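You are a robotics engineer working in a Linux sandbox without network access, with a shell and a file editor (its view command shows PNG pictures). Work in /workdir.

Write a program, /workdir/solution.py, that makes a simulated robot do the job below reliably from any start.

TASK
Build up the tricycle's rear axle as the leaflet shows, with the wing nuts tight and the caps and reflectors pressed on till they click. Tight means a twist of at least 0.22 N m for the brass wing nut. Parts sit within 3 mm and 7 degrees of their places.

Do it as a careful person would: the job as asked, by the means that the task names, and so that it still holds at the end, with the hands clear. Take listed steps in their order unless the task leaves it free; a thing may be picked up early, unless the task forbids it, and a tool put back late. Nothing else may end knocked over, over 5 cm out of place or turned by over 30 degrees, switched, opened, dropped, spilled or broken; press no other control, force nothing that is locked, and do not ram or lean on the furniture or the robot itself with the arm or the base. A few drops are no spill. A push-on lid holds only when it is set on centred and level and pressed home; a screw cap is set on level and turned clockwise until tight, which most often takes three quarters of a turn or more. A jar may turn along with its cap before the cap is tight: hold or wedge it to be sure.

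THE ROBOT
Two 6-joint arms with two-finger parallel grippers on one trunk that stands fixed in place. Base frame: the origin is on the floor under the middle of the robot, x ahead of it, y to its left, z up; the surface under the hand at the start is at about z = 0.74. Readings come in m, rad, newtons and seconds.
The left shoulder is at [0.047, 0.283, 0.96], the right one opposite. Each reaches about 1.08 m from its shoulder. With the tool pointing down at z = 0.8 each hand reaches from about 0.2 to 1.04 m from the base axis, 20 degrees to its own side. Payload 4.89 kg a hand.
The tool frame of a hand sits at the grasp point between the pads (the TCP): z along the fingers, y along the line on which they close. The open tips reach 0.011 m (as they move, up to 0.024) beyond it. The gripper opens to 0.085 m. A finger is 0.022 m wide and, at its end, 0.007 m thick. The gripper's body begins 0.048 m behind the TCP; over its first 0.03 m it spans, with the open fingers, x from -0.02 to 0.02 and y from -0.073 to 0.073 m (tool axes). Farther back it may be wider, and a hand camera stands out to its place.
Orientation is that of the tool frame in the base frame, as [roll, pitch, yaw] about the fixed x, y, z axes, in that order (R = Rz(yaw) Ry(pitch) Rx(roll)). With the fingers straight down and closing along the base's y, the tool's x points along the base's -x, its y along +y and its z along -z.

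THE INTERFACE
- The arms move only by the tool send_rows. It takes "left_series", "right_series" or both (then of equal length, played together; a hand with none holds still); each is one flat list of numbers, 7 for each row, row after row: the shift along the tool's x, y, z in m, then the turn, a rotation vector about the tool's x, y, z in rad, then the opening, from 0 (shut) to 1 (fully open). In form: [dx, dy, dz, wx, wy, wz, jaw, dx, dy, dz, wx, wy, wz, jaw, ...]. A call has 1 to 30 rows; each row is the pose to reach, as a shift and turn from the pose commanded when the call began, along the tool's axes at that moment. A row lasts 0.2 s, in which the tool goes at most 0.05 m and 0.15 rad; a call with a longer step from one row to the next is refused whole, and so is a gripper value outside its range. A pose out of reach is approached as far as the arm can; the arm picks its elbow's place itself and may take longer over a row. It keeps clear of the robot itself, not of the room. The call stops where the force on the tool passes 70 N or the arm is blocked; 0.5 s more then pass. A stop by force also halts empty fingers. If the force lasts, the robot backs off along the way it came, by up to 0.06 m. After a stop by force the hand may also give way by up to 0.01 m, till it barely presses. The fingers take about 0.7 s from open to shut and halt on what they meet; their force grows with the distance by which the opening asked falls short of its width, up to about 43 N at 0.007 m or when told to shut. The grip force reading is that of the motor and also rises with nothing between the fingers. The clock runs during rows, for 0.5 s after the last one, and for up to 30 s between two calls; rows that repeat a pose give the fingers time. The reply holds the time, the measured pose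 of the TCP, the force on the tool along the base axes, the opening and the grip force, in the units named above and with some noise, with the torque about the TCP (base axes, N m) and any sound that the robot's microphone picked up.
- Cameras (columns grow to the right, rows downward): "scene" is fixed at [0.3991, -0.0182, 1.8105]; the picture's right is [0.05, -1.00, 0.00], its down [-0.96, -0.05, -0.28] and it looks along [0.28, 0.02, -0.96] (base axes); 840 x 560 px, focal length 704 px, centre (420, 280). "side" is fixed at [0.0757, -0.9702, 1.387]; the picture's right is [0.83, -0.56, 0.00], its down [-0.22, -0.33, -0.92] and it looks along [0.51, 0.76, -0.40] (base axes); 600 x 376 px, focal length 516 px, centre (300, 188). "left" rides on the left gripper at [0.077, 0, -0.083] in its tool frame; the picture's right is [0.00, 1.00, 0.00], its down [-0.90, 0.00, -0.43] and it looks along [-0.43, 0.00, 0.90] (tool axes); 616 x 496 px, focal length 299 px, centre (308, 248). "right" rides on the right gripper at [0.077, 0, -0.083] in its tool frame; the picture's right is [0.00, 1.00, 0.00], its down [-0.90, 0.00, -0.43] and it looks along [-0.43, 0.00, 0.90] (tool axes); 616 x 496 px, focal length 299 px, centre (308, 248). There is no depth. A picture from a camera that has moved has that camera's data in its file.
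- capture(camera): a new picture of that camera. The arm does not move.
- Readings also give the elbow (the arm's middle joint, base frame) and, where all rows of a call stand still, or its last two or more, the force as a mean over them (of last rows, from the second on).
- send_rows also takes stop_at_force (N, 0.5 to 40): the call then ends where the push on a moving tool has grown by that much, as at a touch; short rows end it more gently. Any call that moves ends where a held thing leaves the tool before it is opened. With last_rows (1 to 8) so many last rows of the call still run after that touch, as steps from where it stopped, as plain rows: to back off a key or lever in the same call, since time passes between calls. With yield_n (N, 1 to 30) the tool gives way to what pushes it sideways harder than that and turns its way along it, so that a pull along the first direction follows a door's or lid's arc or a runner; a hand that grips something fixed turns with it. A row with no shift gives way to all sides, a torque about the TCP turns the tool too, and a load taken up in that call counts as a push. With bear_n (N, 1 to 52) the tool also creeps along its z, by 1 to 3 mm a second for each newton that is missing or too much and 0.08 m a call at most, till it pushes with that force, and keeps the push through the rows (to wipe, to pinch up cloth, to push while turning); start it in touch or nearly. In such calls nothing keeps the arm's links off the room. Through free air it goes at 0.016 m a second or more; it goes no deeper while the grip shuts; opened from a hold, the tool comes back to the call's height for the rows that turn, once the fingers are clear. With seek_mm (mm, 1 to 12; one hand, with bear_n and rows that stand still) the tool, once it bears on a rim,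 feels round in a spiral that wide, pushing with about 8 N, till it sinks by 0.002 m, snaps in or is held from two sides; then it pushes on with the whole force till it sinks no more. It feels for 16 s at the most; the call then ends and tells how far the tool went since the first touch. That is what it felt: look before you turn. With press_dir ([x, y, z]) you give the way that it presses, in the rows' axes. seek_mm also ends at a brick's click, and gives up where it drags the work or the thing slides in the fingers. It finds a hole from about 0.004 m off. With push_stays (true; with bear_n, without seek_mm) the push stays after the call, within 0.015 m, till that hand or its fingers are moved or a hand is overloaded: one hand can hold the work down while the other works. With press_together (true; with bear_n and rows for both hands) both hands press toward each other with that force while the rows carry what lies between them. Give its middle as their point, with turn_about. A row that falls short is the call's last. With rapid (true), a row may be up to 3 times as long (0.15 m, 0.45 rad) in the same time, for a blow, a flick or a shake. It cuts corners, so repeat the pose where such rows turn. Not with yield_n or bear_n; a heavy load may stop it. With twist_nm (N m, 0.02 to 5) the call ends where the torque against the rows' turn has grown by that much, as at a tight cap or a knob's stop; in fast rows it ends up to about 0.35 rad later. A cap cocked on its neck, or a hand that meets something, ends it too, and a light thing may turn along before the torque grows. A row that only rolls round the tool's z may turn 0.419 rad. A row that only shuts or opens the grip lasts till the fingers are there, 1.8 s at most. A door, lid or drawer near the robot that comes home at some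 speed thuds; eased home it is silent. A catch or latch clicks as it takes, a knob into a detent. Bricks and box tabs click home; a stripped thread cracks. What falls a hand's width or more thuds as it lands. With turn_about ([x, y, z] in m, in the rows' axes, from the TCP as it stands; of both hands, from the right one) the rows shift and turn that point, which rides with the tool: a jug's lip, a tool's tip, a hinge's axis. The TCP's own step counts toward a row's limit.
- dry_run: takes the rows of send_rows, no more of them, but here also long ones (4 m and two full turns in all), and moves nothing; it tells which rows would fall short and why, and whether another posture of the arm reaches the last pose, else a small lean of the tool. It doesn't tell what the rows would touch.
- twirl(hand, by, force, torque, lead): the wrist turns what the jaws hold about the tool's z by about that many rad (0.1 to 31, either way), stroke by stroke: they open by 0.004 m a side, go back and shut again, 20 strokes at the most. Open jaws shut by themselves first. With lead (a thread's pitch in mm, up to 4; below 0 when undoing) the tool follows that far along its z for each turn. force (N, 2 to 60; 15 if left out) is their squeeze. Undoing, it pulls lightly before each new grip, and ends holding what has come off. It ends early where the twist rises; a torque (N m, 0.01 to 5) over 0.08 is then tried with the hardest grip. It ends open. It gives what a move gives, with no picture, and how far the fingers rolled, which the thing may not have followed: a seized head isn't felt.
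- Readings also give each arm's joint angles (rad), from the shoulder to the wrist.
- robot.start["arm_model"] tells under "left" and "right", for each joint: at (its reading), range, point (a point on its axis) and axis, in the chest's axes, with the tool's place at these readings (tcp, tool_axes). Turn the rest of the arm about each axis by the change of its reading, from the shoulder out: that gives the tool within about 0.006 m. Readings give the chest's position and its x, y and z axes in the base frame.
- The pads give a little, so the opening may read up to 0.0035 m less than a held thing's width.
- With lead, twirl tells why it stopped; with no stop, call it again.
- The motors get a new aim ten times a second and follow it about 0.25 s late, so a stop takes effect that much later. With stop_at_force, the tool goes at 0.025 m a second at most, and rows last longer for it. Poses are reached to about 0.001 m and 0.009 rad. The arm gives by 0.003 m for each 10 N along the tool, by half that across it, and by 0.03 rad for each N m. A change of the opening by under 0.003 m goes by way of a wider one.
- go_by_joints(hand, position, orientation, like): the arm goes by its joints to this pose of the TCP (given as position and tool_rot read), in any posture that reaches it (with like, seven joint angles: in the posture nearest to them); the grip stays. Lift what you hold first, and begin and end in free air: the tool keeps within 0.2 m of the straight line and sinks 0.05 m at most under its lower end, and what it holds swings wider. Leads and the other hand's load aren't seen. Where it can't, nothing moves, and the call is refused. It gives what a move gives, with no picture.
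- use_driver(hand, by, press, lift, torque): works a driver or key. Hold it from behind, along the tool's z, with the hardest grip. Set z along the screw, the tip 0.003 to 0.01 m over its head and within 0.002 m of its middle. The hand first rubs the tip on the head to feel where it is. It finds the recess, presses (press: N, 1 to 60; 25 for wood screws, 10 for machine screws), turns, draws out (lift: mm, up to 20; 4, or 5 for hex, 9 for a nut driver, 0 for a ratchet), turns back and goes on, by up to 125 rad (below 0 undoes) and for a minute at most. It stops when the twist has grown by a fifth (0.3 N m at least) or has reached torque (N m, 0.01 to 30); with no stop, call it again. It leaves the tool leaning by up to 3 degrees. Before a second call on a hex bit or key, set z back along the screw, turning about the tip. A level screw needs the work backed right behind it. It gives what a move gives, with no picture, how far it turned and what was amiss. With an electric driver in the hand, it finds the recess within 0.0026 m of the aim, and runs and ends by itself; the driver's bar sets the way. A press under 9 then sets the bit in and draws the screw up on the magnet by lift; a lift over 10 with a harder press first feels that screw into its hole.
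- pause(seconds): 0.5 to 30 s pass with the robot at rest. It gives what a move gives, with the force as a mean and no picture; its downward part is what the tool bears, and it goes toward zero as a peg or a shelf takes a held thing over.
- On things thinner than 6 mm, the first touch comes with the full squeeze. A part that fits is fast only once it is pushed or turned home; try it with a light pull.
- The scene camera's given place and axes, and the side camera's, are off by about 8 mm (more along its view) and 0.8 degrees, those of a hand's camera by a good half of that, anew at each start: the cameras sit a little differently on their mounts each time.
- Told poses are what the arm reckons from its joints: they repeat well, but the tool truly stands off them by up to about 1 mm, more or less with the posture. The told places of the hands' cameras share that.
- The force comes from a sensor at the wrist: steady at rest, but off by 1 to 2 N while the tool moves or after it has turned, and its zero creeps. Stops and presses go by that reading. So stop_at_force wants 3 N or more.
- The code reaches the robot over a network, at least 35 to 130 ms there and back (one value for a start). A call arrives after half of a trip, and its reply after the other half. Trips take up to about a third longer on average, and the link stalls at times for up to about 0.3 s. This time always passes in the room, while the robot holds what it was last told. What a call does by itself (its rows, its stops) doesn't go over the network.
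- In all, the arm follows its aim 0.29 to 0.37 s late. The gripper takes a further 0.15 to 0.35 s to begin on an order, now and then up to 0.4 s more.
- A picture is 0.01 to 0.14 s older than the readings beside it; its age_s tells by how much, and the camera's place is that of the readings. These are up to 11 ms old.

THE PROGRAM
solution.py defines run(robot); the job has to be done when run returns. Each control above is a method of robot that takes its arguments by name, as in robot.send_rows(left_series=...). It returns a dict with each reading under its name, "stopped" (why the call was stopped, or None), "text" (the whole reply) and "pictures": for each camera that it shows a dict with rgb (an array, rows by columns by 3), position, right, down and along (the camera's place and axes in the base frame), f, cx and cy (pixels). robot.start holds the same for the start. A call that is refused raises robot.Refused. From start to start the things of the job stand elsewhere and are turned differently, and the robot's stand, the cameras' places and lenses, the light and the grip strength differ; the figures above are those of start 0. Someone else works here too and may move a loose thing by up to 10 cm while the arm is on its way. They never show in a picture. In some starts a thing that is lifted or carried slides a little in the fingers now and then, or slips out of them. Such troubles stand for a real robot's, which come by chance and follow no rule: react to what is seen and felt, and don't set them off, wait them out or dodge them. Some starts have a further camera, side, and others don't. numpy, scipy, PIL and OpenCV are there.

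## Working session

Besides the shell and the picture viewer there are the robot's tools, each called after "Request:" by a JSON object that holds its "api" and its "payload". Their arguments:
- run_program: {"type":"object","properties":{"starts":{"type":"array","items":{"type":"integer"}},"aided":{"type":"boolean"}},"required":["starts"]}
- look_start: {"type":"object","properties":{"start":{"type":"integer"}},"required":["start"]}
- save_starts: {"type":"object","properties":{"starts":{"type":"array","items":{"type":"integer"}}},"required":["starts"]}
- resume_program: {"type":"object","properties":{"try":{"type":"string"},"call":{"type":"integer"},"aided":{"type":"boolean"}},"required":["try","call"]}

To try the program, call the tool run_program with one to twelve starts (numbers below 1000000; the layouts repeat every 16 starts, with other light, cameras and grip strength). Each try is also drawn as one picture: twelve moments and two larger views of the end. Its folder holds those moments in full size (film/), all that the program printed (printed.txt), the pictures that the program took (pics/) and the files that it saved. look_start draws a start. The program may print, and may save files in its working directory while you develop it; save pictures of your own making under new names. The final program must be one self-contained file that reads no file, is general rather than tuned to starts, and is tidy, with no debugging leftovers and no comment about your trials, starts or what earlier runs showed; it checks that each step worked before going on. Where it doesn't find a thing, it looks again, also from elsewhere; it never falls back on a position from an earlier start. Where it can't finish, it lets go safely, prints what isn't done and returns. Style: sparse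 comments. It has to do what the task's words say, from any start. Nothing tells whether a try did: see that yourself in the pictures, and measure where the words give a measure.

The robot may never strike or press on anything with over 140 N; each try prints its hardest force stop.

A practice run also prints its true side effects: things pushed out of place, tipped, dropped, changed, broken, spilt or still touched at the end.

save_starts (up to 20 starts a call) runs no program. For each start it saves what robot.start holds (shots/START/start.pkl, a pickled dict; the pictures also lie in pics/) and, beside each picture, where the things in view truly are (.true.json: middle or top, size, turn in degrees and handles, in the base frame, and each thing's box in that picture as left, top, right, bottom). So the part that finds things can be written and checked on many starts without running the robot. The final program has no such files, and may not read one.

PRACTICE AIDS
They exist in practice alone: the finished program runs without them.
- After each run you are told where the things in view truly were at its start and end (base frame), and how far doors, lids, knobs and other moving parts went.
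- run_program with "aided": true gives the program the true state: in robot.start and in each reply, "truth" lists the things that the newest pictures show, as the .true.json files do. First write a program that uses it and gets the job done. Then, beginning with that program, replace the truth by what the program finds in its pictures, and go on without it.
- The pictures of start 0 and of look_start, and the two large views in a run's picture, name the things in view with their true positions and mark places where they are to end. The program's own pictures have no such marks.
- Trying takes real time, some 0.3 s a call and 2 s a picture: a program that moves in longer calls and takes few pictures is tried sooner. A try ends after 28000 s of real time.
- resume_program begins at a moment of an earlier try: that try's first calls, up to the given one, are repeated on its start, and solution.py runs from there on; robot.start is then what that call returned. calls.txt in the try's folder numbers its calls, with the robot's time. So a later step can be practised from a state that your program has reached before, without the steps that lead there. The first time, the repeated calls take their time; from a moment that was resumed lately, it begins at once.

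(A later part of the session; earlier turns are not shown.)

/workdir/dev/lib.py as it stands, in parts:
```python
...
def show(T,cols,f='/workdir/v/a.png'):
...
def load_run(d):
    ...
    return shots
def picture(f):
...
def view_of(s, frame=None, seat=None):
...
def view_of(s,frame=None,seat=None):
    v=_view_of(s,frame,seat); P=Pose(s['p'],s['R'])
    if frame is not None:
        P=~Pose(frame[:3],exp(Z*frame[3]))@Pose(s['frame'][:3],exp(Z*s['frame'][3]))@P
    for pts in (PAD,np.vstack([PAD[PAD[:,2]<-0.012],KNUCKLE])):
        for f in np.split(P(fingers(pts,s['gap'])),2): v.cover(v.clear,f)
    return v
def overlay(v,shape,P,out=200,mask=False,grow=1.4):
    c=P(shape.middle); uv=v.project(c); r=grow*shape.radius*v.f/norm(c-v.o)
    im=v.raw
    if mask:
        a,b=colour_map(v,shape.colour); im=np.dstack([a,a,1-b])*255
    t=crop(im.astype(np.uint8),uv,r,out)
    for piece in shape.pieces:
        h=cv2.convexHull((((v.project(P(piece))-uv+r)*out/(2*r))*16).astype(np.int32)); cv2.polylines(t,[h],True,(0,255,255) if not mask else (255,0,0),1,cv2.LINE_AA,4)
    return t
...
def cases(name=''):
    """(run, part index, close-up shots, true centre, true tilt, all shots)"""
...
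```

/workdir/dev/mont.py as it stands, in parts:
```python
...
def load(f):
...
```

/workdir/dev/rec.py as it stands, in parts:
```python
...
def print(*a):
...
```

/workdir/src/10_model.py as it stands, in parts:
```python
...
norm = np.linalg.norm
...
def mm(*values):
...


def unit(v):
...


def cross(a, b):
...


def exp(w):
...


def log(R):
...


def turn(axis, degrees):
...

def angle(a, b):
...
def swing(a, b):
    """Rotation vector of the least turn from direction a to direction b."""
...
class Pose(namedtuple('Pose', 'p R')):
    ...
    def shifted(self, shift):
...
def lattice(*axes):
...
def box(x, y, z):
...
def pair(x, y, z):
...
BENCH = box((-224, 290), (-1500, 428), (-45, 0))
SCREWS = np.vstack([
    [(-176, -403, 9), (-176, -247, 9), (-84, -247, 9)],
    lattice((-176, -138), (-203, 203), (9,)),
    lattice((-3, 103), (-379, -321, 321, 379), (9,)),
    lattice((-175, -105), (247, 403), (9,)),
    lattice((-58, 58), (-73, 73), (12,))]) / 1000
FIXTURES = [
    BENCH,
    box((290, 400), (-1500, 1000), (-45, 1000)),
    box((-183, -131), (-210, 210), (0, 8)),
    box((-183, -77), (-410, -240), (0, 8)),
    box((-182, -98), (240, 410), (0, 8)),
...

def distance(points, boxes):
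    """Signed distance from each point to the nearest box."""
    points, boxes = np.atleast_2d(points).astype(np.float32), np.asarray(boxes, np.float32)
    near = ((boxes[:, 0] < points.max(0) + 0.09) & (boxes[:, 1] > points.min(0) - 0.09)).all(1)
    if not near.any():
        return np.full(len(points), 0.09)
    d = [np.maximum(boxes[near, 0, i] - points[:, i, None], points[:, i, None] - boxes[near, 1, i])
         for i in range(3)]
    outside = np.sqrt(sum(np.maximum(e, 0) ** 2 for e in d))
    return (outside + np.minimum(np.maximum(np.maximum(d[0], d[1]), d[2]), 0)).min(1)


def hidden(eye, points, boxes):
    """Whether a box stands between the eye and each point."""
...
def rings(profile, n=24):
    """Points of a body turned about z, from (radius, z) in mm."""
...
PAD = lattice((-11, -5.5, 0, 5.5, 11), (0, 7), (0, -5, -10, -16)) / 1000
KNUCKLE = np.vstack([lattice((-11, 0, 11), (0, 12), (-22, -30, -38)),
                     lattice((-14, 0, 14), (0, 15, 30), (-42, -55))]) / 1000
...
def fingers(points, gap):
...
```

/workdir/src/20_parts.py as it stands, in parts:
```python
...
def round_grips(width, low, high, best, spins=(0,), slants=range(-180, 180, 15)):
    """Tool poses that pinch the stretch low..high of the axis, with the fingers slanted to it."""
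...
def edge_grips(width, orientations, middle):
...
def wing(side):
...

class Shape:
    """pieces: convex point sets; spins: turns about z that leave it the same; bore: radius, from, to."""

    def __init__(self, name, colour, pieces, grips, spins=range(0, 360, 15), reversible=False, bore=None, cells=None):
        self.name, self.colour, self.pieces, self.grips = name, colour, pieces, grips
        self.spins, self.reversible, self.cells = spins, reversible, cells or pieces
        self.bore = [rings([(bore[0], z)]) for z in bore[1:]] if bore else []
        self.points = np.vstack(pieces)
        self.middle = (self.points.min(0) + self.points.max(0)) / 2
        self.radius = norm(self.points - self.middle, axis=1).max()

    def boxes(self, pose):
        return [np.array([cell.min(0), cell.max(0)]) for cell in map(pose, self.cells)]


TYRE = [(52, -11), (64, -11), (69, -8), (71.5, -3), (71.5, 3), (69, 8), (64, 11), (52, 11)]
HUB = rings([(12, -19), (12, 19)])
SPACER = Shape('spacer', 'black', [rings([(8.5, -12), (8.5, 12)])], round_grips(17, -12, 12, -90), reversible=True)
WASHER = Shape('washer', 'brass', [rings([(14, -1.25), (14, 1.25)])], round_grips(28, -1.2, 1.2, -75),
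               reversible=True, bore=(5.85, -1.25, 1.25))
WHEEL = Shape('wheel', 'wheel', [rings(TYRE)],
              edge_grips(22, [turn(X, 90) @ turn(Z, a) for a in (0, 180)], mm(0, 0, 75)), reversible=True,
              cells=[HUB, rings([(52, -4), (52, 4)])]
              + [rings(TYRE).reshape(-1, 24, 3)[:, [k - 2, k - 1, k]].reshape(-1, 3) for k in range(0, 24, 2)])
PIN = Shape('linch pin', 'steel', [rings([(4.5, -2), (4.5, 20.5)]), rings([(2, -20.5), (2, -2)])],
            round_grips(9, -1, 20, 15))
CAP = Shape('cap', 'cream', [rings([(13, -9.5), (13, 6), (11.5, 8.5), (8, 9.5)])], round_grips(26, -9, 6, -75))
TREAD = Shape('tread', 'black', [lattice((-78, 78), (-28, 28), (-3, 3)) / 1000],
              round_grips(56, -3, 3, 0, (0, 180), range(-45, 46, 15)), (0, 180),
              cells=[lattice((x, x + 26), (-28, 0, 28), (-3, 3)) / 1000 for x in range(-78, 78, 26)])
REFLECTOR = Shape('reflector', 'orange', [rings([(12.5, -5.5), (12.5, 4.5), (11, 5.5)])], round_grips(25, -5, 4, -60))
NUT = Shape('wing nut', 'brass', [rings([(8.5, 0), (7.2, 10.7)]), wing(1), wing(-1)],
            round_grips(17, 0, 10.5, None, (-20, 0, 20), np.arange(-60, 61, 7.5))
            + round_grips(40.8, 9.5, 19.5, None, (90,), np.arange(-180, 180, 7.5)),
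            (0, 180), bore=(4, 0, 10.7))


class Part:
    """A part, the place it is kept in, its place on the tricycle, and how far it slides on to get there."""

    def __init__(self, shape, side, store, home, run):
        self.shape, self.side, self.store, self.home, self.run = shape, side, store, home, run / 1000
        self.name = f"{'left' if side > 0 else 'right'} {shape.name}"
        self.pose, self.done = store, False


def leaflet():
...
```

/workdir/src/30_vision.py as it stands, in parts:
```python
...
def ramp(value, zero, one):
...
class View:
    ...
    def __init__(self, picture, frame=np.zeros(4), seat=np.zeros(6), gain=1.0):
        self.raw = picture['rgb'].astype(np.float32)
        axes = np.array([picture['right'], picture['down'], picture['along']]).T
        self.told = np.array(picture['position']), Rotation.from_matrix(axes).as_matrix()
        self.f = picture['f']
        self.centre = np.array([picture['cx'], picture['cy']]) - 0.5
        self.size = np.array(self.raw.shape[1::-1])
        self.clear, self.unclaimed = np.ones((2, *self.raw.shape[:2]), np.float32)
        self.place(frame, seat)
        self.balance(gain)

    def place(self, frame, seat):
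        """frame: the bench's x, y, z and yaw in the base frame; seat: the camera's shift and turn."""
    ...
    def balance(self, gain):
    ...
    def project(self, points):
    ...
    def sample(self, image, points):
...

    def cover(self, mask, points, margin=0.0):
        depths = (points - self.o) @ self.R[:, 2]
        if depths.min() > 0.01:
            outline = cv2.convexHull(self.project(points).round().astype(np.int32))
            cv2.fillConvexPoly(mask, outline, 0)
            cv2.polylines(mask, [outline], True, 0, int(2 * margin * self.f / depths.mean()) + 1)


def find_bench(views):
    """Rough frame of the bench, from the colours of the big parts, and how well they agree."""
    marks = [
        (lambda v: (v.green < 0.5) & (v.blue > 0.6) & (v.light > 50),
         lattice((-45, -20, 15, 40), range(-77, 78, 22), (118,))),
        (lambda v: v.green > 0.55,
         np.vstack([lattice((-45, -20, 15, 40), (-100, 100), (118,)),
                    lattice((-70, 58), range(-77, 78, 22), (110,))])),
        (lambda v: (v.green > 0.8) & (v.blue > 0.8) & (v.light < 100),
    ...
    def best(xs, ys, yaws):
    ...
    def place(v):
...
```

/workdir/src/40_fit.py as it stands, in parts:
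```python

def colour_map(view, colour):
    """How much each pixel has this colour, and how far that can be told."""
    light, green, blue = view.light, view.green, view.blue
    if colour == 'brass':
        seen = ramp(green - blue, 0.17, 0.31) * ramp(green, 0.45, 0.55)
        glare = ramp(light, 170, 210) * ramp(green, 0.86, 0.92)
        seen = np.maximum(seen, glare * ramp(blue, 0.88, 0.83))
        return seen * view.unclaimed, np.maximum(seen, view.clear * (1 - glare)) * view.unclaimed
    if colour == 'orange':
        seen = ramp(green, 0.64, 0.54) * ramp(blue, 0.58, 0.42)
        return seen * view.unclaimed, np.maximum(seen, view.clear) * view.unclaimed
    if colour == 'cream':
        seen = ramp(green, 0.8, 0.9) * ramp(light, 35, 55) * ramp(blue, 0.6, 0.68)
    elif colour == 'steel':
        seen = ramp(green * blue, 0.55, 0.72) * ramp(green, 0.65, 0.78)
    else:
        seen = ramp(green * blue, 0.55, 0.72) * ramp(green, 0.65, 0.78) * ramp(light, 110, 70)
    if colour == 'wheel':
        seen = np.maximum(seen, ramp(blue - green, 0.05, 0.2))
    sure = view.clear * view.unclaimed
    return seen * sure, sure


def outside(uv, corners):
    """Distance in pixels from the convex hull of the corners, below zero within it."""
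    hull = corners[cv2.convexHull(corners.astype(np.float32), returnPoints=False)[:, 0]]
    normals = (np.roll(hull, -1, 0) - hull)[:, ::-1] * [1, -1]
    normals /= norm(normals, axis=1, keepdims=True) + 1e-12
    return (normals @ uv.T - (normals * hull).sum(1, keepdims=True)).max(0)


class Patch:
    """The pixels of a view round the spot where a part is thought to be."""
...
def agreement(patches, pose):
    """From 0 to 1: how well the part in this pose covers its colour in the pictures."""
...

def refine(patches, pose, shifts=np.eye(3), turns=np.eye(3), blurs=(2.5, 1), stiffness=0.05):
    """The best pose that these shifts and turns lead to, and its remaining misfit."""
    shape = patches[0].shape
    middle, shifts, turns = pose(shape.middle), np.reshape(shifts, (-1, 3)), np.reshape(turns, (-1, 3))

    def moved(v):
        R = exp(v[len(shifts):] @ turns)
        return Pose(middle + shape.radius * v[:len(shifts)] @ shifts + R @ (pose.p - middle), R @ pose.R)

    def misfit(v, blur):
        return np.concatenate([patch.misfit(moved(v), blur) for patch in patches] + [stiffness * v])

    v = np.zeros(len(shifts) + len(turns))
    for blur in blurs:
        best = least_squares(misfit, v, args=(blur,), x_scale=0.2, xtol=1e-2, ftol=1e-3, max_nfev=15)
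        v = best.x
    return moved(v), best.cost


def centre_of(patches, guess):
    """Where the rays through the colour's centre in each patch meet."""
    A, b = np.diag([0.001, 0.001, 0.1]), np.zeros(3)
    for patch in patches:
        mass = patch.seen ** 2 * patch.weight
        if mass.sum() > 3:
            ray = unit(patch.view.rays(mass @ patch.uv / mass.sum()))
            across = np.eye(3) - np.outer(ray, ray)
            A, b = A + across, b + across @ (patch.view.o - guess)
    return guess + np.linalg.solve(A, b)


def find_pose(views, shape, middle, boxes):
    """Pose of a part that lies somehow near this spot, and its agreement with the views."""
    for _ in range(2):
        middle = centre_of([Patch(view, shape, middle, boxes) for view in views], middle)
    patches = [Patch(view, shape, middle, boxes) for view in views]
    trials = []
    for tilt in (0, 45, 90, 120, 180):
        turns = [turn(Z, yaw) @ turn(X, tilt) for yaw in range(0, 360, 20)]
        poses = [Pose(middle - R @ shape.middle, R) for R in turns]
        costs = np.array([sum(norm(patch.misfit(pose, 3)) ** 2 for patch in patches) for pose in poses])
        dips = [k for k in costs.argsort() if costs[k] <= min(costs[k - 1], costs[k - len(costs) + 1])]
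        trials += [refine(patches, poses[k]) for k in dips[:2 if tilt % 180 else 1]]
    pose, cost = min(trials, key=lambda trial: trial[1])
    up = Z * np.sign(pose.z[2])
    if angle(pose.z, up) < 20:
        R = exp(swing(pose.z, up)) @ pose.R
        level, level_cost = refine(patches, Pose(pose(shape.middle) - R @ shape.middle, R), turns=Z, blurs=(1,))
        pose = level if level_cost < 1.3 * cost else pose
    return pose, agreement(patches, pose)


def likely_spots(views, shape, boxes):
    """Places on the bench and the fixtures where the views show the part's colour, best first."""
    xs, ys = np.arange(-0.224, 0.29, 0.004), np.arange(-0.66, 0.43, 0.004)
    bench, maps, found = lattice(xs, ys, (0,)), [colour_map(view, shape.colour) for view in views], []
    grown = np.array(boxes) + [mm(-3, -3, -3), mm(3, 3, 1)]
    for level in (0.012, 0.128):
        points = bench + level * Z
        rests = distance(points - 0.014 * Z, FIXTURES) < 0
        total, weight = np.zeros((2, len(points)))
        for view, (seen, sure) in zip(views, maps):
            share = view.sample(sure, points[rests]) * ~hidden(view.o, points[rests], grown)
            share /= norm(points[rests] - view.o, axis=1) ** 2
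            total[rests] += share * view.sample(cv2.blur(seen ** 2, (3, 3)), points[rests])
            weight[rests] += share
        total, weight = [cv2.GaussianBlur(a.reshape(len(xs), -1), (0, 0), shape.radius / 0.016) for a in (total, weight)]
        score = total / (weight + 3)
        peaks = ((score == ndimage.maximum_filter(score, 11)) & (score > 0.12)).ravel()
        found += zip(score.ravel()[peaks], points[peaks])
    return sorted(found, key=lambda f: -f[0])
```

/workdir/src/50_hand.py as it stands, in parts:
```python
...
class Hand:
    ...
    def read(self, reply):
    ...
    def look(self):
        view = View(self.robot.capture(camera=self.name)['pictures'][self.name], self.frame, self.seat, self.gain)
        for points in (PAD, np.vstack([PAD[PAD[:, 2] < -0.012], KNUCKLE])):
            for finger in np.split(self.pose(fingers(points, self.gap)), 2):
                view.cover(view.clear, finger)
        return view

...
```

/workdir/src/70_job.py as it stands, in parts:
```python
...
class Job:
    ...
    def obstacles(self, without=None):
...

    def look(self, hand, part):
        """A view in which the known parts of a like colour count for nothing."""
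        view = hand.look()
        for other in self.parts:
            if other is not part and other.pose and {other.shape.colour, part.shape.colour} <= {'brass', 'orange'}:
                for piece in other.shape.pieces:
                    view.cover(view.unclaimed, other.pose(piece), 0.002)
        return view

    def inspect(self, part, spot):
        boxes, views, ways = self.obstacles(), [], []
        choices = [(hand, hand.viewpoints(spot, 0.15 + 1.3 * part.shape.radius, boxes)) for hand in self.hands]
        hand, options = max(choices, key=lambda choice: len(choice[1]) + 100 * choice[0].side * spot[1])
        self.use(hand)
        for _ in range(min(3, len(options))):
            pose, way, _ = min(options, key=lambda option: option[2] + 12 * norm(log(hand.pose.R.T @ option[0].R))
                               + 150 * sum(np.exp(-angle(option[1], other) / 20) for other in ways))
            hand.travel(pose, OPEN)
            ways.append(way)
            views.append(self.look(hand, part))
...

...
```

View /workdir/v/a.png

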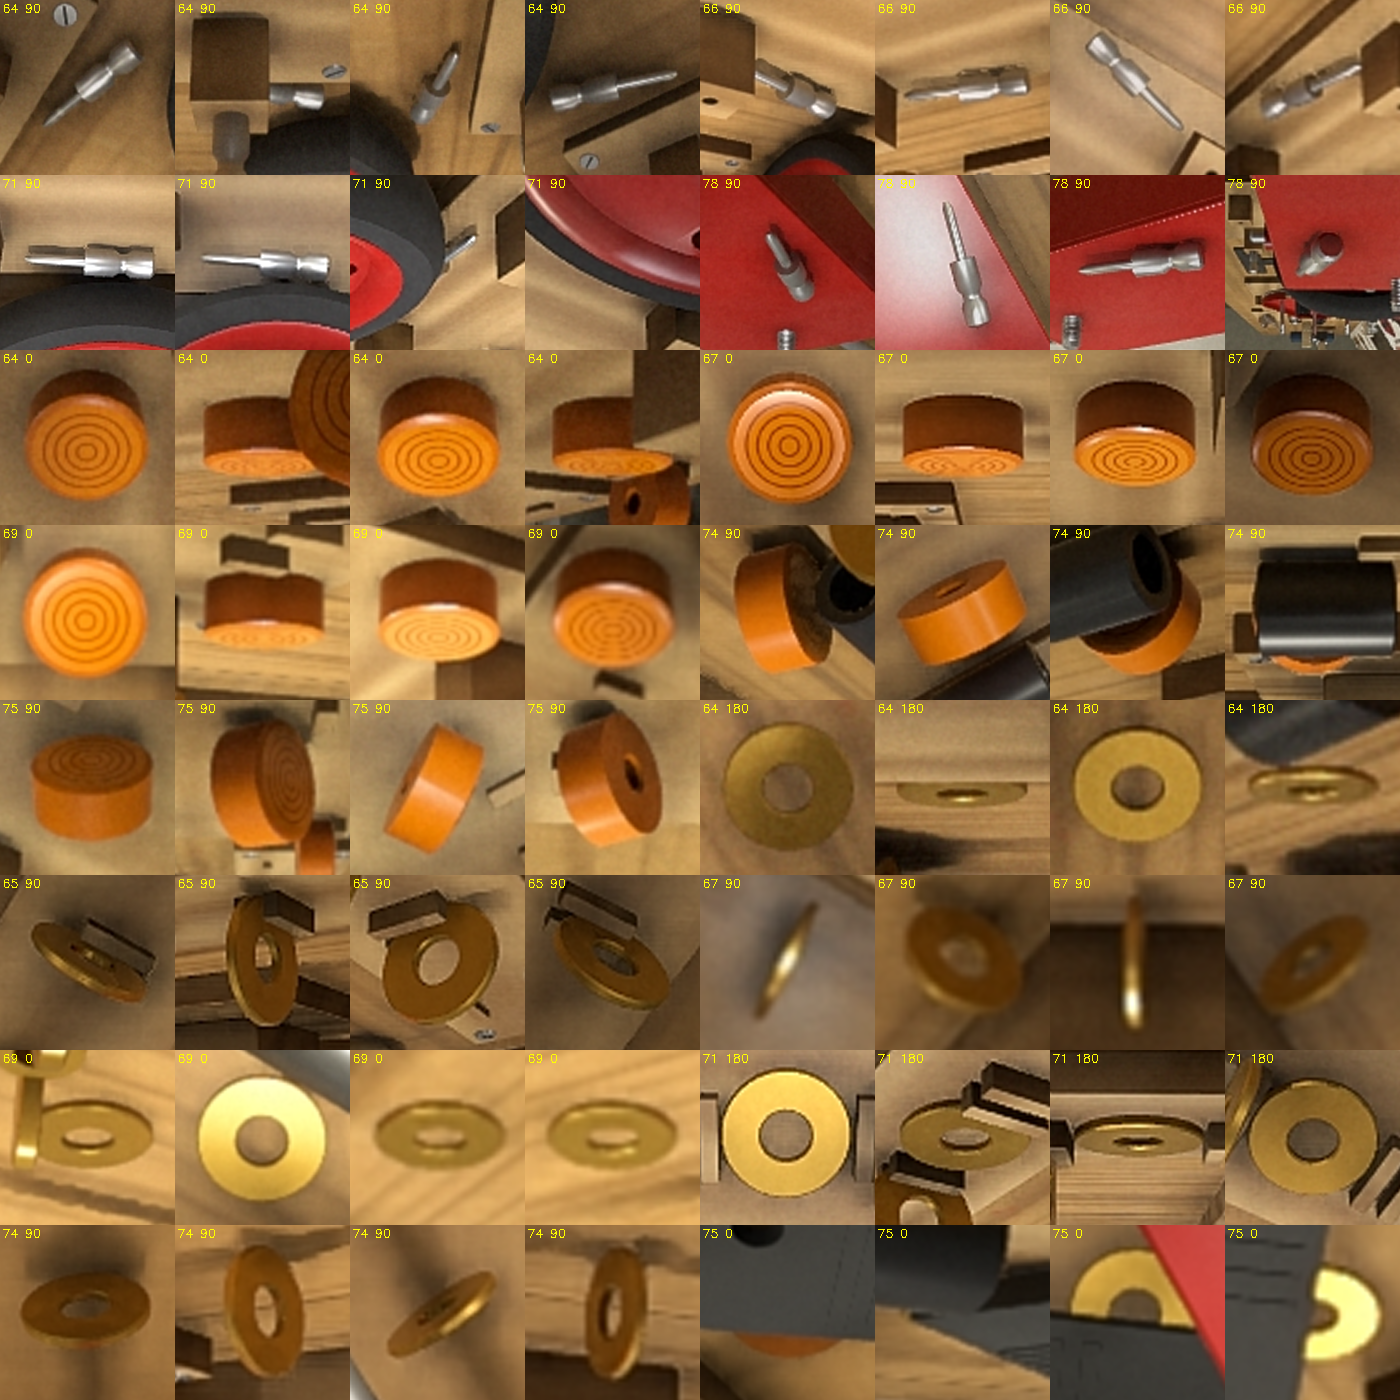

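```bash
cd /workdir && cp -r src src_v1 && cat > dev/ed.py <<'E'
def sub(f,a,b,n=1):
    s=open(f).read(); assert s.count(a)>=1,(f,a); open(f,'w').write(s.replace(a,b) if n==0 else s.replace(a,b,n))
def between(f,a,b,new):
    s=open(f).read(); i=s.index(a); j=s.index(b,i) if b else len(s); open(f,'w').write(s[:i]+new+s[j:])
E
python3 - <<'E'
exec(open('dev/ed.py').read())
f='src/20_parts.py'
between(f,'class Shape:','class Part:','''class Shape:
    """pieces: convex point sets; rims: (radius, z) of the circles on its end faces, in mm;
    spins: the turns about z that leave it the same; bore: radius of the hole through it."""

    def __init__(self, name, colour, pieces, rims, grips, spins=range(0, 360, 15), reversible=False, bore=0, cells=None):
        self.name, self.colour, self.pieces, self.grips = name, colour, pieces, grips
        self.spins, self.reversible, self.cells = spins, reversible, cells or pieces
        self.rims = [rings([rim]) for rim in rims]
        self.bore = [rings([rim]) for rim in rims if rim[0] == bore]
        self.points = np.vstack(pieces)
        self.middle = (self.points.min(0) + self.points.max(0)) / 2
        self.radius = norm(self.points - self.middle, axis=1).max()

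    def boxes(self, pose):
        return [np.array([cell.min(0), cell.max(0)]) for cell in map(pose, self.cells)]


TYRE = rings([(56, -11), (64, -11), (69, -8), (71.5, -3), (71.5, 3), (69, 8), (64, 11), (56, 11)], 48)
HUB = rings([(12, -19), (12, 19)])
SPACER = Shape('spacer', 'black', [rings([(8.5, -12), (8.5, 12)])], lattice((5.7, 8.5), (-12, 12)),
               round_grips(17, -12, 12, -90), reversible=True)
WASHER = Shape('washer', 'brass', [rings([(14, -1.25), (14, 1.25)])], lattice((5.85,), (-1.25, 1.25)),
               round_grips(28, -1.2, 1.2, -75), reversible=True, bore=5.85)
WHEEL = Shape('wheel', 'wheel', [TYRE, HUB], [*lattice((5.7, 12), (-19, 19)), (56, -11), (56, 11)],
              edge_grips(22, [turn(X, 90) @ turn(Z, a) for a in (0, 180)], mm(0, 0, 75)), reversible=True,
              cells=[HUB, rings([(52, -4), (52, 4)])]
              + [TYRE.reshape(-1, 48, 3)[:, [k - 4, k - 2, k]].reshape(-1, 3) for k in range(0, 48, 4)])
PIN = Shape('linch pin', 'steel',
            [rings([(3.3, 10.5), (4.5, 14.5), (4.5, 19.5), (3.6, 20.5)]), rings([(4.5, -1.5), (4.5, 7), (3.3, 10.5)]),
             rings([(0.8, -20.5), (2, -17), (2, -1.5)])], [], round_grips(9, -1, 20, 15))
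CAP = Shape('cap', 'cream', [rings([(13, -9.5), (13, 4.5), (11.5, 7.5), (7, 9.5)])], [(5.7, -9.5), (13, -9.5)],
            round_grips(26, -9, 6, -75))
TREAD = Shape('tread', 'black', [lattice((-78, 78), (-28, 28), (-3, 3)) / 1000], [],
              round_grips(56, -3, 3, 0, (0, 180), range(-45, 46, 15)), (0, 180),
              cells=[lattice((x, x + 26), (-28, 0, 28), (-3, 3)) / 1000 for x in range(-78, 78, 26)])
REFLECTOR = Shape('reflector', 'orange', [rings([(12.5, -5.5), (12.5, 4.5), (11, 5.5)])],
                  [(3.2, -5.5), (12.5, -5.5), (12.3, 4.7)], round_grips(25, -5, 4, -60))
NUT = Shape('wing nut', 'brass', [rings([(8.5, 0), (7.2, 10.7)]), wing(1), wing(-1)],
            [(4, 0), (8.5, 0), (4, 10.7), (7.2, 10.7)],
            round_grips(17, 0, 10.5, None, (-20, 0, 20), np.arange(-60, 61, 7.5))
            + round_grips(40.8, 9.5, 19.5, None, (90,), np.arange(-180, 180, 7.5)), (0, 180), bore=4)


''')
sub('src/30_vision.py',"""        self.place(frame, seat)
        self.balance(gain)
""","""        self.tones = np.log(self.raw + 25) @ np.float32([[0.3, 1.5, 0], [0.5, -1.5, 1], [0.2, 0, -1]])
        self.place(frame, seat)
        self.balance(gain)
""")
E
cat > src/42_edges.py <<'E'


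def edge_points(view, shape, pose, boxes):
    """Points on the part's outline and rims that the view shows, with their normals in the picture."""
    pieces = [pose(piece) for piece in shape.pieces]
    corners = [view.project(piece) for piece in pieces]
    loops = [piece[hull_of(uv)] for piece, uv in zip(pieces, corners)]
    facing_us = pose.z @ unit(view.o - pose.p)
    loops += [pose(rim) for rim in shape.rims if facing_us * np.sign(rim[0, 2] - shape.middle[2]) > 0.25]
    spacing, found = max(2, 0.07 * shape.radius * view.f / norm(view.o - pose.p)), []
    for k, loop in enumerate(loops):
        loop = np.vstack([loop, loop[:1]])
        sides = np.diff(view.project(loop), axis=0)
        along = np.r_[0, np.cumsum(norm(sides, axis=1))]
        at = np.arange(0.1, min(along[-1], 200 * spacing), spacing)
        points = np.array([np.interp(at, along, column) for column in loop.T]).T
        sides, uv = sides[np.searchsorted(along, at) - 1], view.project(points)
        shown = (view.sample(view.clear, points) > 0) & ~hidden(view.o, points + 0.015 * (view.o - points), boxes)
        for other in corners[:k] + corners[k + 1:] if k < len(pieces) else []:
            shown &= outside(uv, other) > 0.5
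        found.append(np.c_[points, sides[:, ::-1] * [1, -1] / norm(sides, axis=1, keepdims=True)][shown])
    return np.split(np.vstack(found), [3], axis=1)


def edge_strength(view, points, normals, offsets):
    """From 0 to 1: how plain an edge lies at each of these pixel offsets from each point."""
    across = np.r_[offsets[0] - [1.5, 1, 0.5], offsets, offsets[-1] + [0.5, 1, 1.5]]
    lines = view.project(points)[:, None] + across[:, None] * normals[:, None]
    tones = np.mean([cv2.remap(view.tones, np.float32(lines + aside * normals[:, None, ::-1] * [1, -1]), None,
                               cv2.INTER_CUBIC, borderMode=cv2.BORDER_REPLICATE) for aside in (-1, 0, 1)], 0)
    steps = norm(tones[:, 4:] - tones[:, :-4], axis=2)
    crest = steps[:, 1:-1] >= np.maximum(steps[:, 2:], steps[:, :-2])
    return crest * steps[:, 1:-1] ** 2 / (steps[:, 1:-1] ** 2 + 0.15 ** 2)


def snap(views, shape, pose, boxes, shifts=np.eye(3), turns=np.eye(3), reaches=(5, 4, 3, 2, 2, 1.5, 1.2, 1.2)):
    """Draws the pose onto the edges in the views; also gives the share of its edges that are seen."""
    shifts, turns = np.reshape(shifts, (-1, 3)), np.reshape(turns, (-1, 3)) / shape.radius
    offsets, share = np.arange(-10, 10.1, 0.5), 0
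    for reach in reaches:
        middle, rows, strengths = pose(shape.middle), [], []
        for view in views:
            points, normals = edge_points(view, shape, pose, boxes)
            if len(points):
                c = (points - view.o) @ view.R
                slope = np.c_[normals, -(normals * c[:, :2]).sum(1) / c[:, 2]] @ view.R.T * view.f / c[:, 2:]
                rows.append(np.c_[slope @ shifts.T, np.cross(points - middle, slope) @ turns.T])
                strengths.append(edge_strength(view, points, normals, offsets))
        if not rows:
            return pose, 0
        rows, likely = np.vstack(rows), np.vstack(strengths) * np.exp(-0.5 * (offsets / reach) ** 2)
        weights, share = likely.max(1), likely.max(1).mean()
        v = np.linalg.solve(rows.T * weights @ rows + 2e6 * np.eye(rows.shape[1]),
                            rows.T * weights @ offsets[likely.argmax(1)])
        R = exp(v[len(shifts):] @ turns)
        pose = Pose(middle + v[:len(shifts)] @ shifts + R @ (pose.p - middle), R @ pose.R)
    return pose, share
E
python3 - <<'E'
exec(open('dev/ed.py').read())
sub('src/40_fit.py','''def outside(uv, corners):''','''def hull_of(uv):
    return cv2.convexHull(uv.astype(np.float32), returnPoints=False)[:, 0]


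def outside(uv, corners):''')
sub('src/40_fit.py','corners[cv2.convexHull(corners.astype(np.float32), returnPoints=False)[:, 0]]','corners[hull_of(corners)]')
E
cat > dev/s1.py <<'E'
exec(open('/workdir/dev/lib.py').read())
# edge snap on the routine sights of a batch
P=leaflet(); R={}
for d in sorted(glob.glob('runs/015_*')):
    for s in load_run(d):
        if s['who'][1]!='sight': continue
        part=P[s['part']]; e=Pose(*s['expect']); v=view_of(s); H=Pose(s['p'],s['R'])
        kind='store' if s['who'][2]!='fit' else 'home' if norm(e.p-part.home.p)<.004 else 'hand'
        bx=FIXTURES+[b for j,q in enumerate(s['poses']) if q and j!=s['part'] for b in P[j].shape.boxes(Pose(*q))]
        if kind=='hand':
            p,sh=snap([v],part.shape,e,bx,H.R.T[[0,2]],()); dd=(p.p-e.p)@H.R
        else:
            p,sh=snap([v],part.shape,e,bx,(X,Y),()); dd=p.p-e.p
        off=snap([v],part.shape,e.shifted(-X*(.03+1.5*part.shape.radius)),bx,(X,Y),())[1]
        R.setdefault((kind,part.shape.name),[]).append(np.r_[dd*1e3,sh,off])
for k in sorted(R):
    a=np.array(R[k]); print(k,len(a),'mean',a[:,:3].mean(0).round(1),'sd',a[:,:3].std(0).round(1),'max',abs(a[:,:3]).max(0).round(1),'share',np.percentile(a[:,3],[0,50]),'false',np.percentile(a[:,4],[50,100]))
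E
time python3 dev/s1.py
```

```text
('hand', 'cap') 14 mean [-1.6 -0.   1.5] sd [0.4 0.  0.4] max [2.1 0.  2. ] share [0.61 0.7 ] false [0.26 0.33]
('hand', 'linch pin') 16 mean [ 0.1  0.  -0.5] sd [0.7 0.  1. ] max [1.4 0.  2.9] share [0.42 0.72] false [0.23 0.32]
('hand', 'reflector') 8 mean [ 1.1 -0.  -1.3] sd [0.3 0.  0.9] max [1.5 0.  2.3] share [0.63 0.73] false [0.13 0.18]
('hand', 'spacer') 22 mean [-2.4  0.   3.7] sd [0.6 0.  0.9] max [3.6 0.  6.5] share [0.66 0.78] false [0.2  0.29]
('hand', 'tread') 7 mean [-0.1  0.   0.6] sd [0.2 0.  0.5] max [0.4 0.  1.2] share [0.72 0.77] false [0.13 0.15]
('hand', 'washer') 38 mean [-2.1 -0.   3.2] sd [1.2 0.  1.5] max [4.9 0.  6.5] share [0.62 0.78] false [0.13 0.21]
('hand', 'wheel') 21 mean [-0.2  0.   0.9] sd [0.7 0.  0.7] max [2.4 0.  2.2] share [0.45 0.68] false [0.13 0.27]
('hand', 'wing nut') 8 mean [ 2.  -0.  -2.2] sd [1.  0.  1.3] max [3.3 0.  5.1] share [0.47 0.7 ] false [0.11 0.14]
('home', 'cap') 14 mean [0.  0.1 0. ] sd [0.2 0.4 0. ] max [0.4 0.7 0. ] share [0.79 0.84] false [0.17 0.32]
('home', 'linch pin') 16 mean [-0.9 -0.1  0. ] sd [1.  0.5 0. ] max [1.7 1.1 0. ] share [0.54 0.59] false [0.32 0.37]
('home', 'reflector') 6 mean [ 0.3 -0.   0. ] sd [0.6 0.1 0. ] max [1.  0.1 0. ] share [0.68 0.75] false [0.14 0.19]
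('home', 'spacer') 22 mean [ 0.1 -0.1  0. ] sd [0.2 0.6 0. ] max [0.5 1.1 0. ] share [0.53 0.74] false [0.11 0.15]
('home', 'tread') 7 mean [-0.2 -0.3  0. ] sd [0.4 0.7 0. ] max [0.6 1.1 0. ] share [0.77 0.82] false [0.1  0.61]
('home', 'washer') 38 mean [-0. -0.  0.] sd [0.2 0.6 0. ] max [0.5 1.2 0. ] share [0.65 0.82] false [0.15 0.34]
('home', 'wheel') 19 mean [ 0. -0.  0.] sd [0.3 0.6 0. ] max [0.8 1.1 0. ] share [0.68 0.81] false [0.08 0.12]
('home', 'wing nut') 8 mean [-0.1 -0.   0. ] sd [0.6 1.3 0. ] max [1.  3.2 0. ] share [0.44 0.55] false [0.15 0.27]
('store', 'cap') 15 mean [0.1 0.1 0. ] sd [0.2 0.6 0. ] max [0.4 1.8 0. ] share [0.27 0.71] false [0.05 0.09]
('store', 'linch pin') 16 mean [-0.   0.1  0. ] sd [0.4 0.3 0. ] max [0.8 0.6 0. ] share [0.51 0.62] false [0.08 0.23]
('store', 'reflector') 8 mean [-0.5  0.1  0. ] sd [0.3 0.2 0. ] max [0.9 0.4 0. ] share [0.76 0.87] false [0.1  0.11]
('store', 'spacer') 23 mean [0.1 0.  0. ] sd [0.2 0.2 0. ] max [0.6 0.5 0. ] share [0.57 0.73] false [0.15 0.2 ]
('store', 'tread') 7 mean [ 0.1 -0.1  0. ] sd [0.1 0.3 0. ] max [0.2 0.5 0. ] share [0.71 0.84] false [0.16 0.22]
('store', 'washer') 38 mean [ 0.1 -0.1  0. ] sd [0.2 0.5 0. ] max [0.5 1.  0. ] share [0.48 0.76] false [0.07 0.14]
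('store', 'wheel') 22 mean [-0.  0.  0.] sd [0.3 0.3 0. ] max [0.6 0.7 0. ] share [0.71 0.8 ] false [0.08 0.12]
('store', 'wing nut') 80 mean [0.2 0.2 0. ] sd [0.6 0.5 0. ] max [2.2 2.8 0. ] share [0.04 0.8 ] false [0.09 0.94]
real	0m25.387s
user	0m23.823s
sys	0m0.969s
```

```bash
cd /workdir && python3 - <<'E'
exec(open('dev/ed.py').read())
f='src/10_model.py'
between(f,'FIXTURES = [','def distance','''WOODEN = [
    BENCH,
    box((-183, -131), (-210, 210), (0, 8)),
    box((-183, -77), (-410, -240), (0, 8)),
    box((-182, -98), (240, 410), (0, 8)),
    box((-160, -120), (285, 365), (8, 21)),
    box((-109, -91), (-284, -266), (8, 30)),
    box((-109, -91), (-384, -366), (8, 30)),
    box((-167, -149), (-276, -264), (8, 13)),
    box((-167, -149), (-386, -374), (8, 13)),
    *pair((-168, -146), (32, 48), (8, 12)),
    *pair((-166, -148), (84, 96), (8, 13)),
    *pair((-166, -148), (124, 136), (8, 13)),
    *pair((-170, -144), (172, 188), (8, 12)),
    *pair((-10, 110), (315, 385), (0, 8)),
    *pair((12, 88), (329, 371), (8, 32)),
    *pair((2, 98), (339, 361), (8, 20)),
    box((-65, 65), (-80, 80), (0, 11)),
    box((-35, 35), (-55, 55), (11, 90)),
    box((88, 290), (-215, 215), (0, 82))]
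DECK = box((-53, 47), (-85, 85), (88, 118))
GREY = [
    # the pegs, studs and axle of the tricycle
    *pair((-65, -53), (42, 54), (96, 108)),
    *pair((-7, 1), (54, 62), (118, 132)),
    box((-8, 2), (-175, 175), (95, 105)),
    # the wall and the leaflet
    box((290, 400), (-1500, 1000), (-45, 1000)),
    *[box((94 + 11 * k, 290), (-213, 213), (80 + 20 * k, 100 + 20 * k)) for k in range(14)],
    # the seat post, saddle and leaflet of the next job
    box((-139, -104), (-638, -480), (0, 5)),
    box((-104, 80), (-575, -545), (0, 5)),
    box((-59, -34), (-573, -548), (0, 85)),
    box((-142, 100), (-1000, -668), (0, 60)),
    *[box((80 + 33 * k, 290), (-1100, -620), (60 * k, 60 + 60 * k)) for k in range(5)]]
FIXTURES = WOODEN + [DECK] + GREY
OFF_BENCH = [box((-400, -224), (-700, 600), (0, 0)), box((-400, 290), (428, 600), (0, 0))]
GREY_BODIES = [lattice(*[np.linspace(low, high, int((high - low) / 0.06) + 2) for low, high in b.T])
               for b in GREY + OFF_BENCH + [screw + box((-4, 4), (-4, 4), (0, 0)) for screw in SCREWS]]


''')
f='src/30_vision.py'
sub(f,"        self.clear, self.unclaimed = np.ones((2, *self.raw.shape[:2]), np.float32)\n","        self.no_finger = self.no_grey = self.no_brass = self.mask([])\n")
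between(f,'    def cover(','def find_bench','''    def mask(self, bodies, margin=0.002):
        """Zero where the picture shows one of these convex bodies."""
        mask = np.ones(self.raw.shape[:2], np.float32)
        for points in bodies:
            depths = (points - self.o) @ self.R[:, 2]
            if depths.max() > 0.03:
                outline = cv2.convexHull(self.project(points[depths > 0.01]).round().astype(np.int32))
                cv2.fillConvexPoly(mask, outline, 0)
                cv2.polylines(mask, [outline], True, 0, int(2 * margin * self.f / depths.max()) + 1)
        return mask


''')
f='src/50_hand.py'
between(f,"        for points in (PAD, np.vstack","        return view","""        view.no_finger = view.mask([finger for points in (PAD, np.vstack([PAD[PAD[:, 2] < -0.012], KNUCKLE]))
                                    for finger in np.split(self.pose(fingers(points, self.gap)), 2)], 0.001)
""")
sub('src/42_edges.py','view.clear','view.no_finger')
f='src/40_fit.py'
between(f,'def colour_map','def hull_of','''def colour_map(view, colour):
    """How much each pixel has this colour, and how far that can be told."""
    light, green, blue, grey = view.light, view.green, view.blue, view.green * view.blue
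    plain = view.no_finger * view.no_grey
    if colour == 'brass':
        glare = ramp(light, 170, 210) * ramp(green, 0.86, 0.92)
        seen = np.maximum(ramp(green - blue, 0.17, 0.31) * ramp(green, 0.45, 0.55), glare * plain)
        sure = np.maximum(seen, view.no_finger * (1 - glare))
    elif colour == 'orange':
        seen = ramp(green, 0.64, 0.54) * ramp(blue, 0.55, 0.4)
        sure = np.maximum(seen, view.no_finger)
    else:
        wood = cv2.medianBlur(np.uint8(100 * np.clip(grey, 0.44, 0.6)), 71) / np.float32(100)
        seen, sure = ramp(grey - wood, 0.08, 0.2) * ramp(green, 0.7, 0.82), plain
        if colour in ('black', 'wheel'):
            seen = np.maximum(seen, ramp(75 * grey - light, -8, 4))
        if colour == 'wheel':
            seen = np.maximum(seen, ramp(blue - green, 0.05, 0.2))
    return seen * (sure > 0) * view.no_brass, sure * view.no_brass


''')
between('dev/lib.py',"    for pts in (PAD","def overlay","""    v.no_finger=v.mask([f for pts in (PAD,np.vstack([PAD[PAD[:,2]<-0.012],KNUCKLE])) for f in np.split(P(fingers(pts,s['gap'])),2)],.001)
    return v
""")
f='src/70_job.py'
between(f,'    def look(self, hand, part)','    def inspect','''    def masked(self, view, part):
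        """The view with the known things marked, so that they are not taken for this part."""
        brass, grey = [], GREY_BODIES + [lattice(*DECK.T)] * (part.shape is WHEEL)
        for other in self.parts:
            if other.pose and other is not part:
                (brass if other.shape.colour in ('brass', 'orange') else grey).extend(map(other.pose, other.shape.pieces))
        view.no_brass, view.no_grey = view.mask(brass), view.mask(grey)
        return view

''')
s=open('src/40_fit.py').read(); i=s.index('def find_pose'); j=s.index('def likely_spots')
open('src/40_fit.py','w').write(s[:i].rstrip()+'\n')
open('src/44_find.py','w').write('''

def socket_showing(views, shape, pose):
    """Above zero if the dark hole of a cap or reflector is at the end that this pose has it at."""
    votes = 0
    for view, end in itertools.product(views, (-1, 1)):
        face = Pose(pose(end * shape.points[:, 2].max() * Z), pose.R)
        if end * pose.z @ unit(view.o - face.p) > 0.3:
            hole, around = [np.median(view.sample(view.light, face(rings([(r, 0)])))) + 3 for r in (1.7, 8)]
            votes -= end * np.clip(np.log(around / hole) - 0.3, -0.3, 0.3)
    return votes


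def squared_up(shape, pose):
    """The pose with its axis upright or level, if it is nearly so."""
    for axis in (Z, -Z, pose.z * [1, 1, 0]):
        if angle(pose.z, axis) < 4:
            R = exp(swing(pose.z, axis)) @ pose.R
            return Pose(pose(shape.middle) - R @ shape.middle, R)
    return pose


def find_pose(views, shape, middle, boxes):
    """Pose of a part that lies somehow near this spot, and how well its colour and its edges show."""
    for _ in range(3):
        middle = centre_of([Patch(view, shape, middle, boxes) for view in views], middle)
    patches, trials = [Patch(view, shape, middle, boxes) for view in views], []
    for tilt in (0, 45, 90) if shape.reversible or shape is TREAD else (0, 45, 90, 125, 180):
        turns = [turn(Z, yaw) @ turn(X, tilt) for yaw in range(0, 360, 20)]
        poses = [Pose(middle - R @ shape.middle, R) for R in turns]
        costs = np.array([sum(norm(patch.misfit(pose, 3)) ** 2 for patch in patches) for pose in poses])
        dips = [k for k in costs.argsort() if costs[k] <= min(costs[k - 1], costs[k - len(costs) + 1])]
        for k in dips[:3 if tilt % 180 else 1]:
            pose, edges = snap(views, shape, refine(patches, poses[k]), boxes)
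            colour = agreement(patches, pose)
            socket = socket_showing(views, shape, pose) if shape in (CAP, REFLECTOR) else 0
            trials.append((edges + colour + 0.2 * socket, pose, colour))
    _, pose, colour = max(trials, key=lambda trial: trial[0])
    pose, edges = snap(views, shape, pose, boxes)
    return squared_up(shape, pose), colour, edges


'''+s[j:])
between('src/40_fit.py','def refine','def centre_of','''def refine(patches, pose):
    """The pose near this one that covers the part's colour best."""
    shape = patches[0].shape
    middle = pose(shape.middle)

    def moved(v):
        R = exp(v[3:])
        return Pose(middle + shape.radius * v[:3] + R @ (pose.p - middle), R @ pose.R)

    def misfit(v):
        return np.concatenate([patch.misfit(moved(v), 2) for patch in patches] + [0.05 * v])

    return moved(least_squares(misfit, np.zeros(6), x_scale=0.2, xtol=2e-2, ftol=3e-3, max_nfev=12).x)


''')
E
cat > dev/f1.py <<'E'
exec(open('/workdir/dev/lib.py').read())
T=[]; F=pickle.load(open('v/found.pkl','rb')) if os.path.exists('v/found.pkl') else {}
for name in sys.argv[1:]:
  for k,i,C,c,tilt,S in cases(name):
    J=Job(None); part=J.parts[i]
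    for j,q in enumerate(C[0]['poses']): J.parts[j].pose=Pose(*q) if q else Pose(*F[k,j]) if (k,j) in F and j!=i else None
    V=[J.masked(view_of(s),part) for s in C]; t=time.time()
    pose,col,ed=find_pose(V,part.shape,c+mm(5,-4,3),J.obstacles())
    e=pose(part.shape.middle)-c
    print(k,name,f'{time.time()-t:.0f}s col {col:.2f} ed {ed:.2f} err',(e*1e3).round(1),'tilt',round(angle(pose.z,Z)),tilt,f'sock {socket_showing(V,part.shape,pose):.1f}' if name in('cap','reflector') else '')
    if norm(e)<.004: F[k,i]=tuple(pose)
    for v in V[:2]: im=overlay(v,part.shape,pose,130,grow=1.2); cv2.putText(im,str(k),(2,12),0,.4,(255,255,0)); T.append(im)
pickle.dump(F,open('v/found.pkl','wb')); show(T,12)
E
python3 dev/f1.py wheel tread spacer washer pin cap reflector
```

```text
66 wheel 1s col 0.92 ed 0.71 err [0.9 0.4 0.2] tilt 90 90 
67 wheel 2s col 0.96 ed 0.67 err [0.7 0.2 0.1] tilt 15 165 
69 wheel 1s col 0.95 ed 0.61 err [-0.4  0.5 -0.8] tilt 20 161 
71 wheel 2s col 0.96 ed 0.67 err [ 0.3  0.9 -1. ] tilt 14 167 
74 wheel 1s col 0.94 ed 0.71 err [-0.4 -0.2  0.5] tilt 90 90 
75 wheel 2s col 0.90 ed 0.64 err [-0.5  0.2 -1.2] tilt 90 90 
66 tread 1s col 0.95 ed 0.79 err [-0.5  0.4 -0.9] tilt 0 3 
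67 tread 1s col 0.94 ed 0.74 err [ 0.3  0.7 -0.3] tilt 0 0 
69 tread 1s col 0.94 ed 0.80 err [-0.3  0.1 -0.6] tilt 0 0 
71 tread 1s col 0.95 ed 0.85 err [0.5 0.1 0.1] tilt 0 180 
74 tread 1s col 0.95 ed 0.85 err [-0.6  0.4  0.3] tilt 12 11 
75 tread 1s col 0.95 ed 0.83 err [-0.1  0.8 -0.7] tilt 0 2 
64 spacer 1s col 0.90 ed 0.76 err [ 0.  -0.6 -0.3] tilt 90 90 
65 spacer 1s col 0.84 ed 0.75 err [-0.1  0.5 -0.6] tilt 90 90 
66 spacer 1s col 0.80 ed 0.84 err [-0.3  0.5 -0.4] tilt 90 90 
69 spacer 1s col 0.83 ed 0.77 err [ 0.   1.  -0.9] tilt 90 90 
71 spacer 1s col 0.91 ed 0.85 err [ 0.1  0.  -0.9] tilt 90 90 
74 spacer 1s col 0.89 ed 0.79 err [ 0.2  0.7 -0.7] tilt 90 90 
75 spacer 1s col 0.87 ed 0.78 err [ 0.5  0.7 -1.2] tilt 90 90 
78 spacer 1s col 0.90 ed 0.78 err [ 0.1  0.5 -0.6] tilt 90 90 
64 washer 1s col 0.87 ed 0.74 err [ 0.3 -0.1 -0.6] tilt 9 180 
65 washer 1s col 0.87 ed 0.80 err [ 0.1  0.2 -0.6] tilt 90 90 
66 washer 1s col 0.83 ed 0.79 err [-0.4  0.4 -1.2] tilt 90 90 
67 washer 1s col 0.78 ed 0.67 err [-0.   0.1 -0. ] tilt 90 90 
69 washer 1s col 0.89 ed 0.79 err [-0.3 -0.  -0.5] tilt 0 0 
71 washer 1s col 0.88 ed 0.85 err [ 0.5  0.2 -0.3] tilt 0 180 
74 washer 1s col 0.87 ed 0.75 err [-0.3  0.6 -0.4] tilt 90 90 
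75 washer 1s col 0.36 ed 0.32 err [ 8.2 -9.8  7.5] tilt 65 0 
78 washer 1s col 0.84 ed 0.79 err [-0.5  0.5 -0.7] tilt 90 90 
64 pin 2s col 0.66 ed 0.33 err [24.  18.5 15.1] tilt 90 90 
65 pin 2s col 0.49 ed 0.76 err [-0.5 -0.   0. ] tilt 0 0 
66 pin 2s col 0.72 ed 0.68 err [ 0.9  0.4 -0.2] tilt 94 90 
67 pin 2s col 0.51 ed 0.77 err [ 0.5 -0.   0.1] tilt 0 0 
69 pin 2s col 0.52 ed 0.20 err [-23.8  14.6  21.9] tilt 37 0 
71 pin 2s col 0.85 ed 0.65 err [1.  0.2 0.8] tilt 86 90 
74 pin 1s col 0.46 ed 0.53 err [-0.1  0.1  6.6] tilt 172 0 
75 pin 2s col 0.48 ed 0.64 err [ 0.9  0.4 -0.7] tilt 0 0 
78 pin 2s col 0.59 ed 0.28 err [ -0.9 -19.   42.7] tilt 49 90 
64 cap 3s col 0.83 ed 0.59 err [0.4 0.4 0. ] tilt 24 0 sock 0.9
65 cap 1s col 0.84 ed 0.83 err [ 0.3 -0.5  0.3] tilt 180 180 sock 1.2
66 cap 1s col 0.72 ed 0.37 err [-0.4  0.8  8.4] tilt 21 90 sock 0.9
69 cap 1s col 0.89 ed 0.73 err [ 0.3  0.7 -0.4] tilt 4 0 sock 1.2
71 cap 1s col 0.85 ed 0.54 err [-1.5  2.   0.1] tilt 51 0 sock 0.6
74 cap 1s col 0.72 ed 0.75 err [-0.5 -0.3 -0.3] tilt 0 0 sock 0.6
75 cap 1s col 0.85 ed 0.73 err [ 0.3  0.2 -0.6] tilt 0 0 sock 1.2
78 cap 1s col 0.79 ed 0.79 err [0.8 0.4 0. ] tilt 90 90 sock 0.4
64 reflector 1s col 0.88 ed 0.84 err [-0.2  0.4  0.6] tilt 0 0 sock 0.5
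67 reflector 1s col 0.87 ed 0.87 err [-0.4  0.2  0.2] tilt 0 0 sock 0.6
69 reflector 1s col 0.79 ed 0.59 err [ 0.8  1.5 -3.6] tilt 23 0 sock 0.6
74 reflector 1s col 0.87 ed 0.85 err [-0.2 -0.1 -1. ] tilt 90 90 sock 0.6
75 reflector 1s col 0.91 ed 0.82 err [-0.7  1.  -1.3] tilt 90 90 sock 0.9
```

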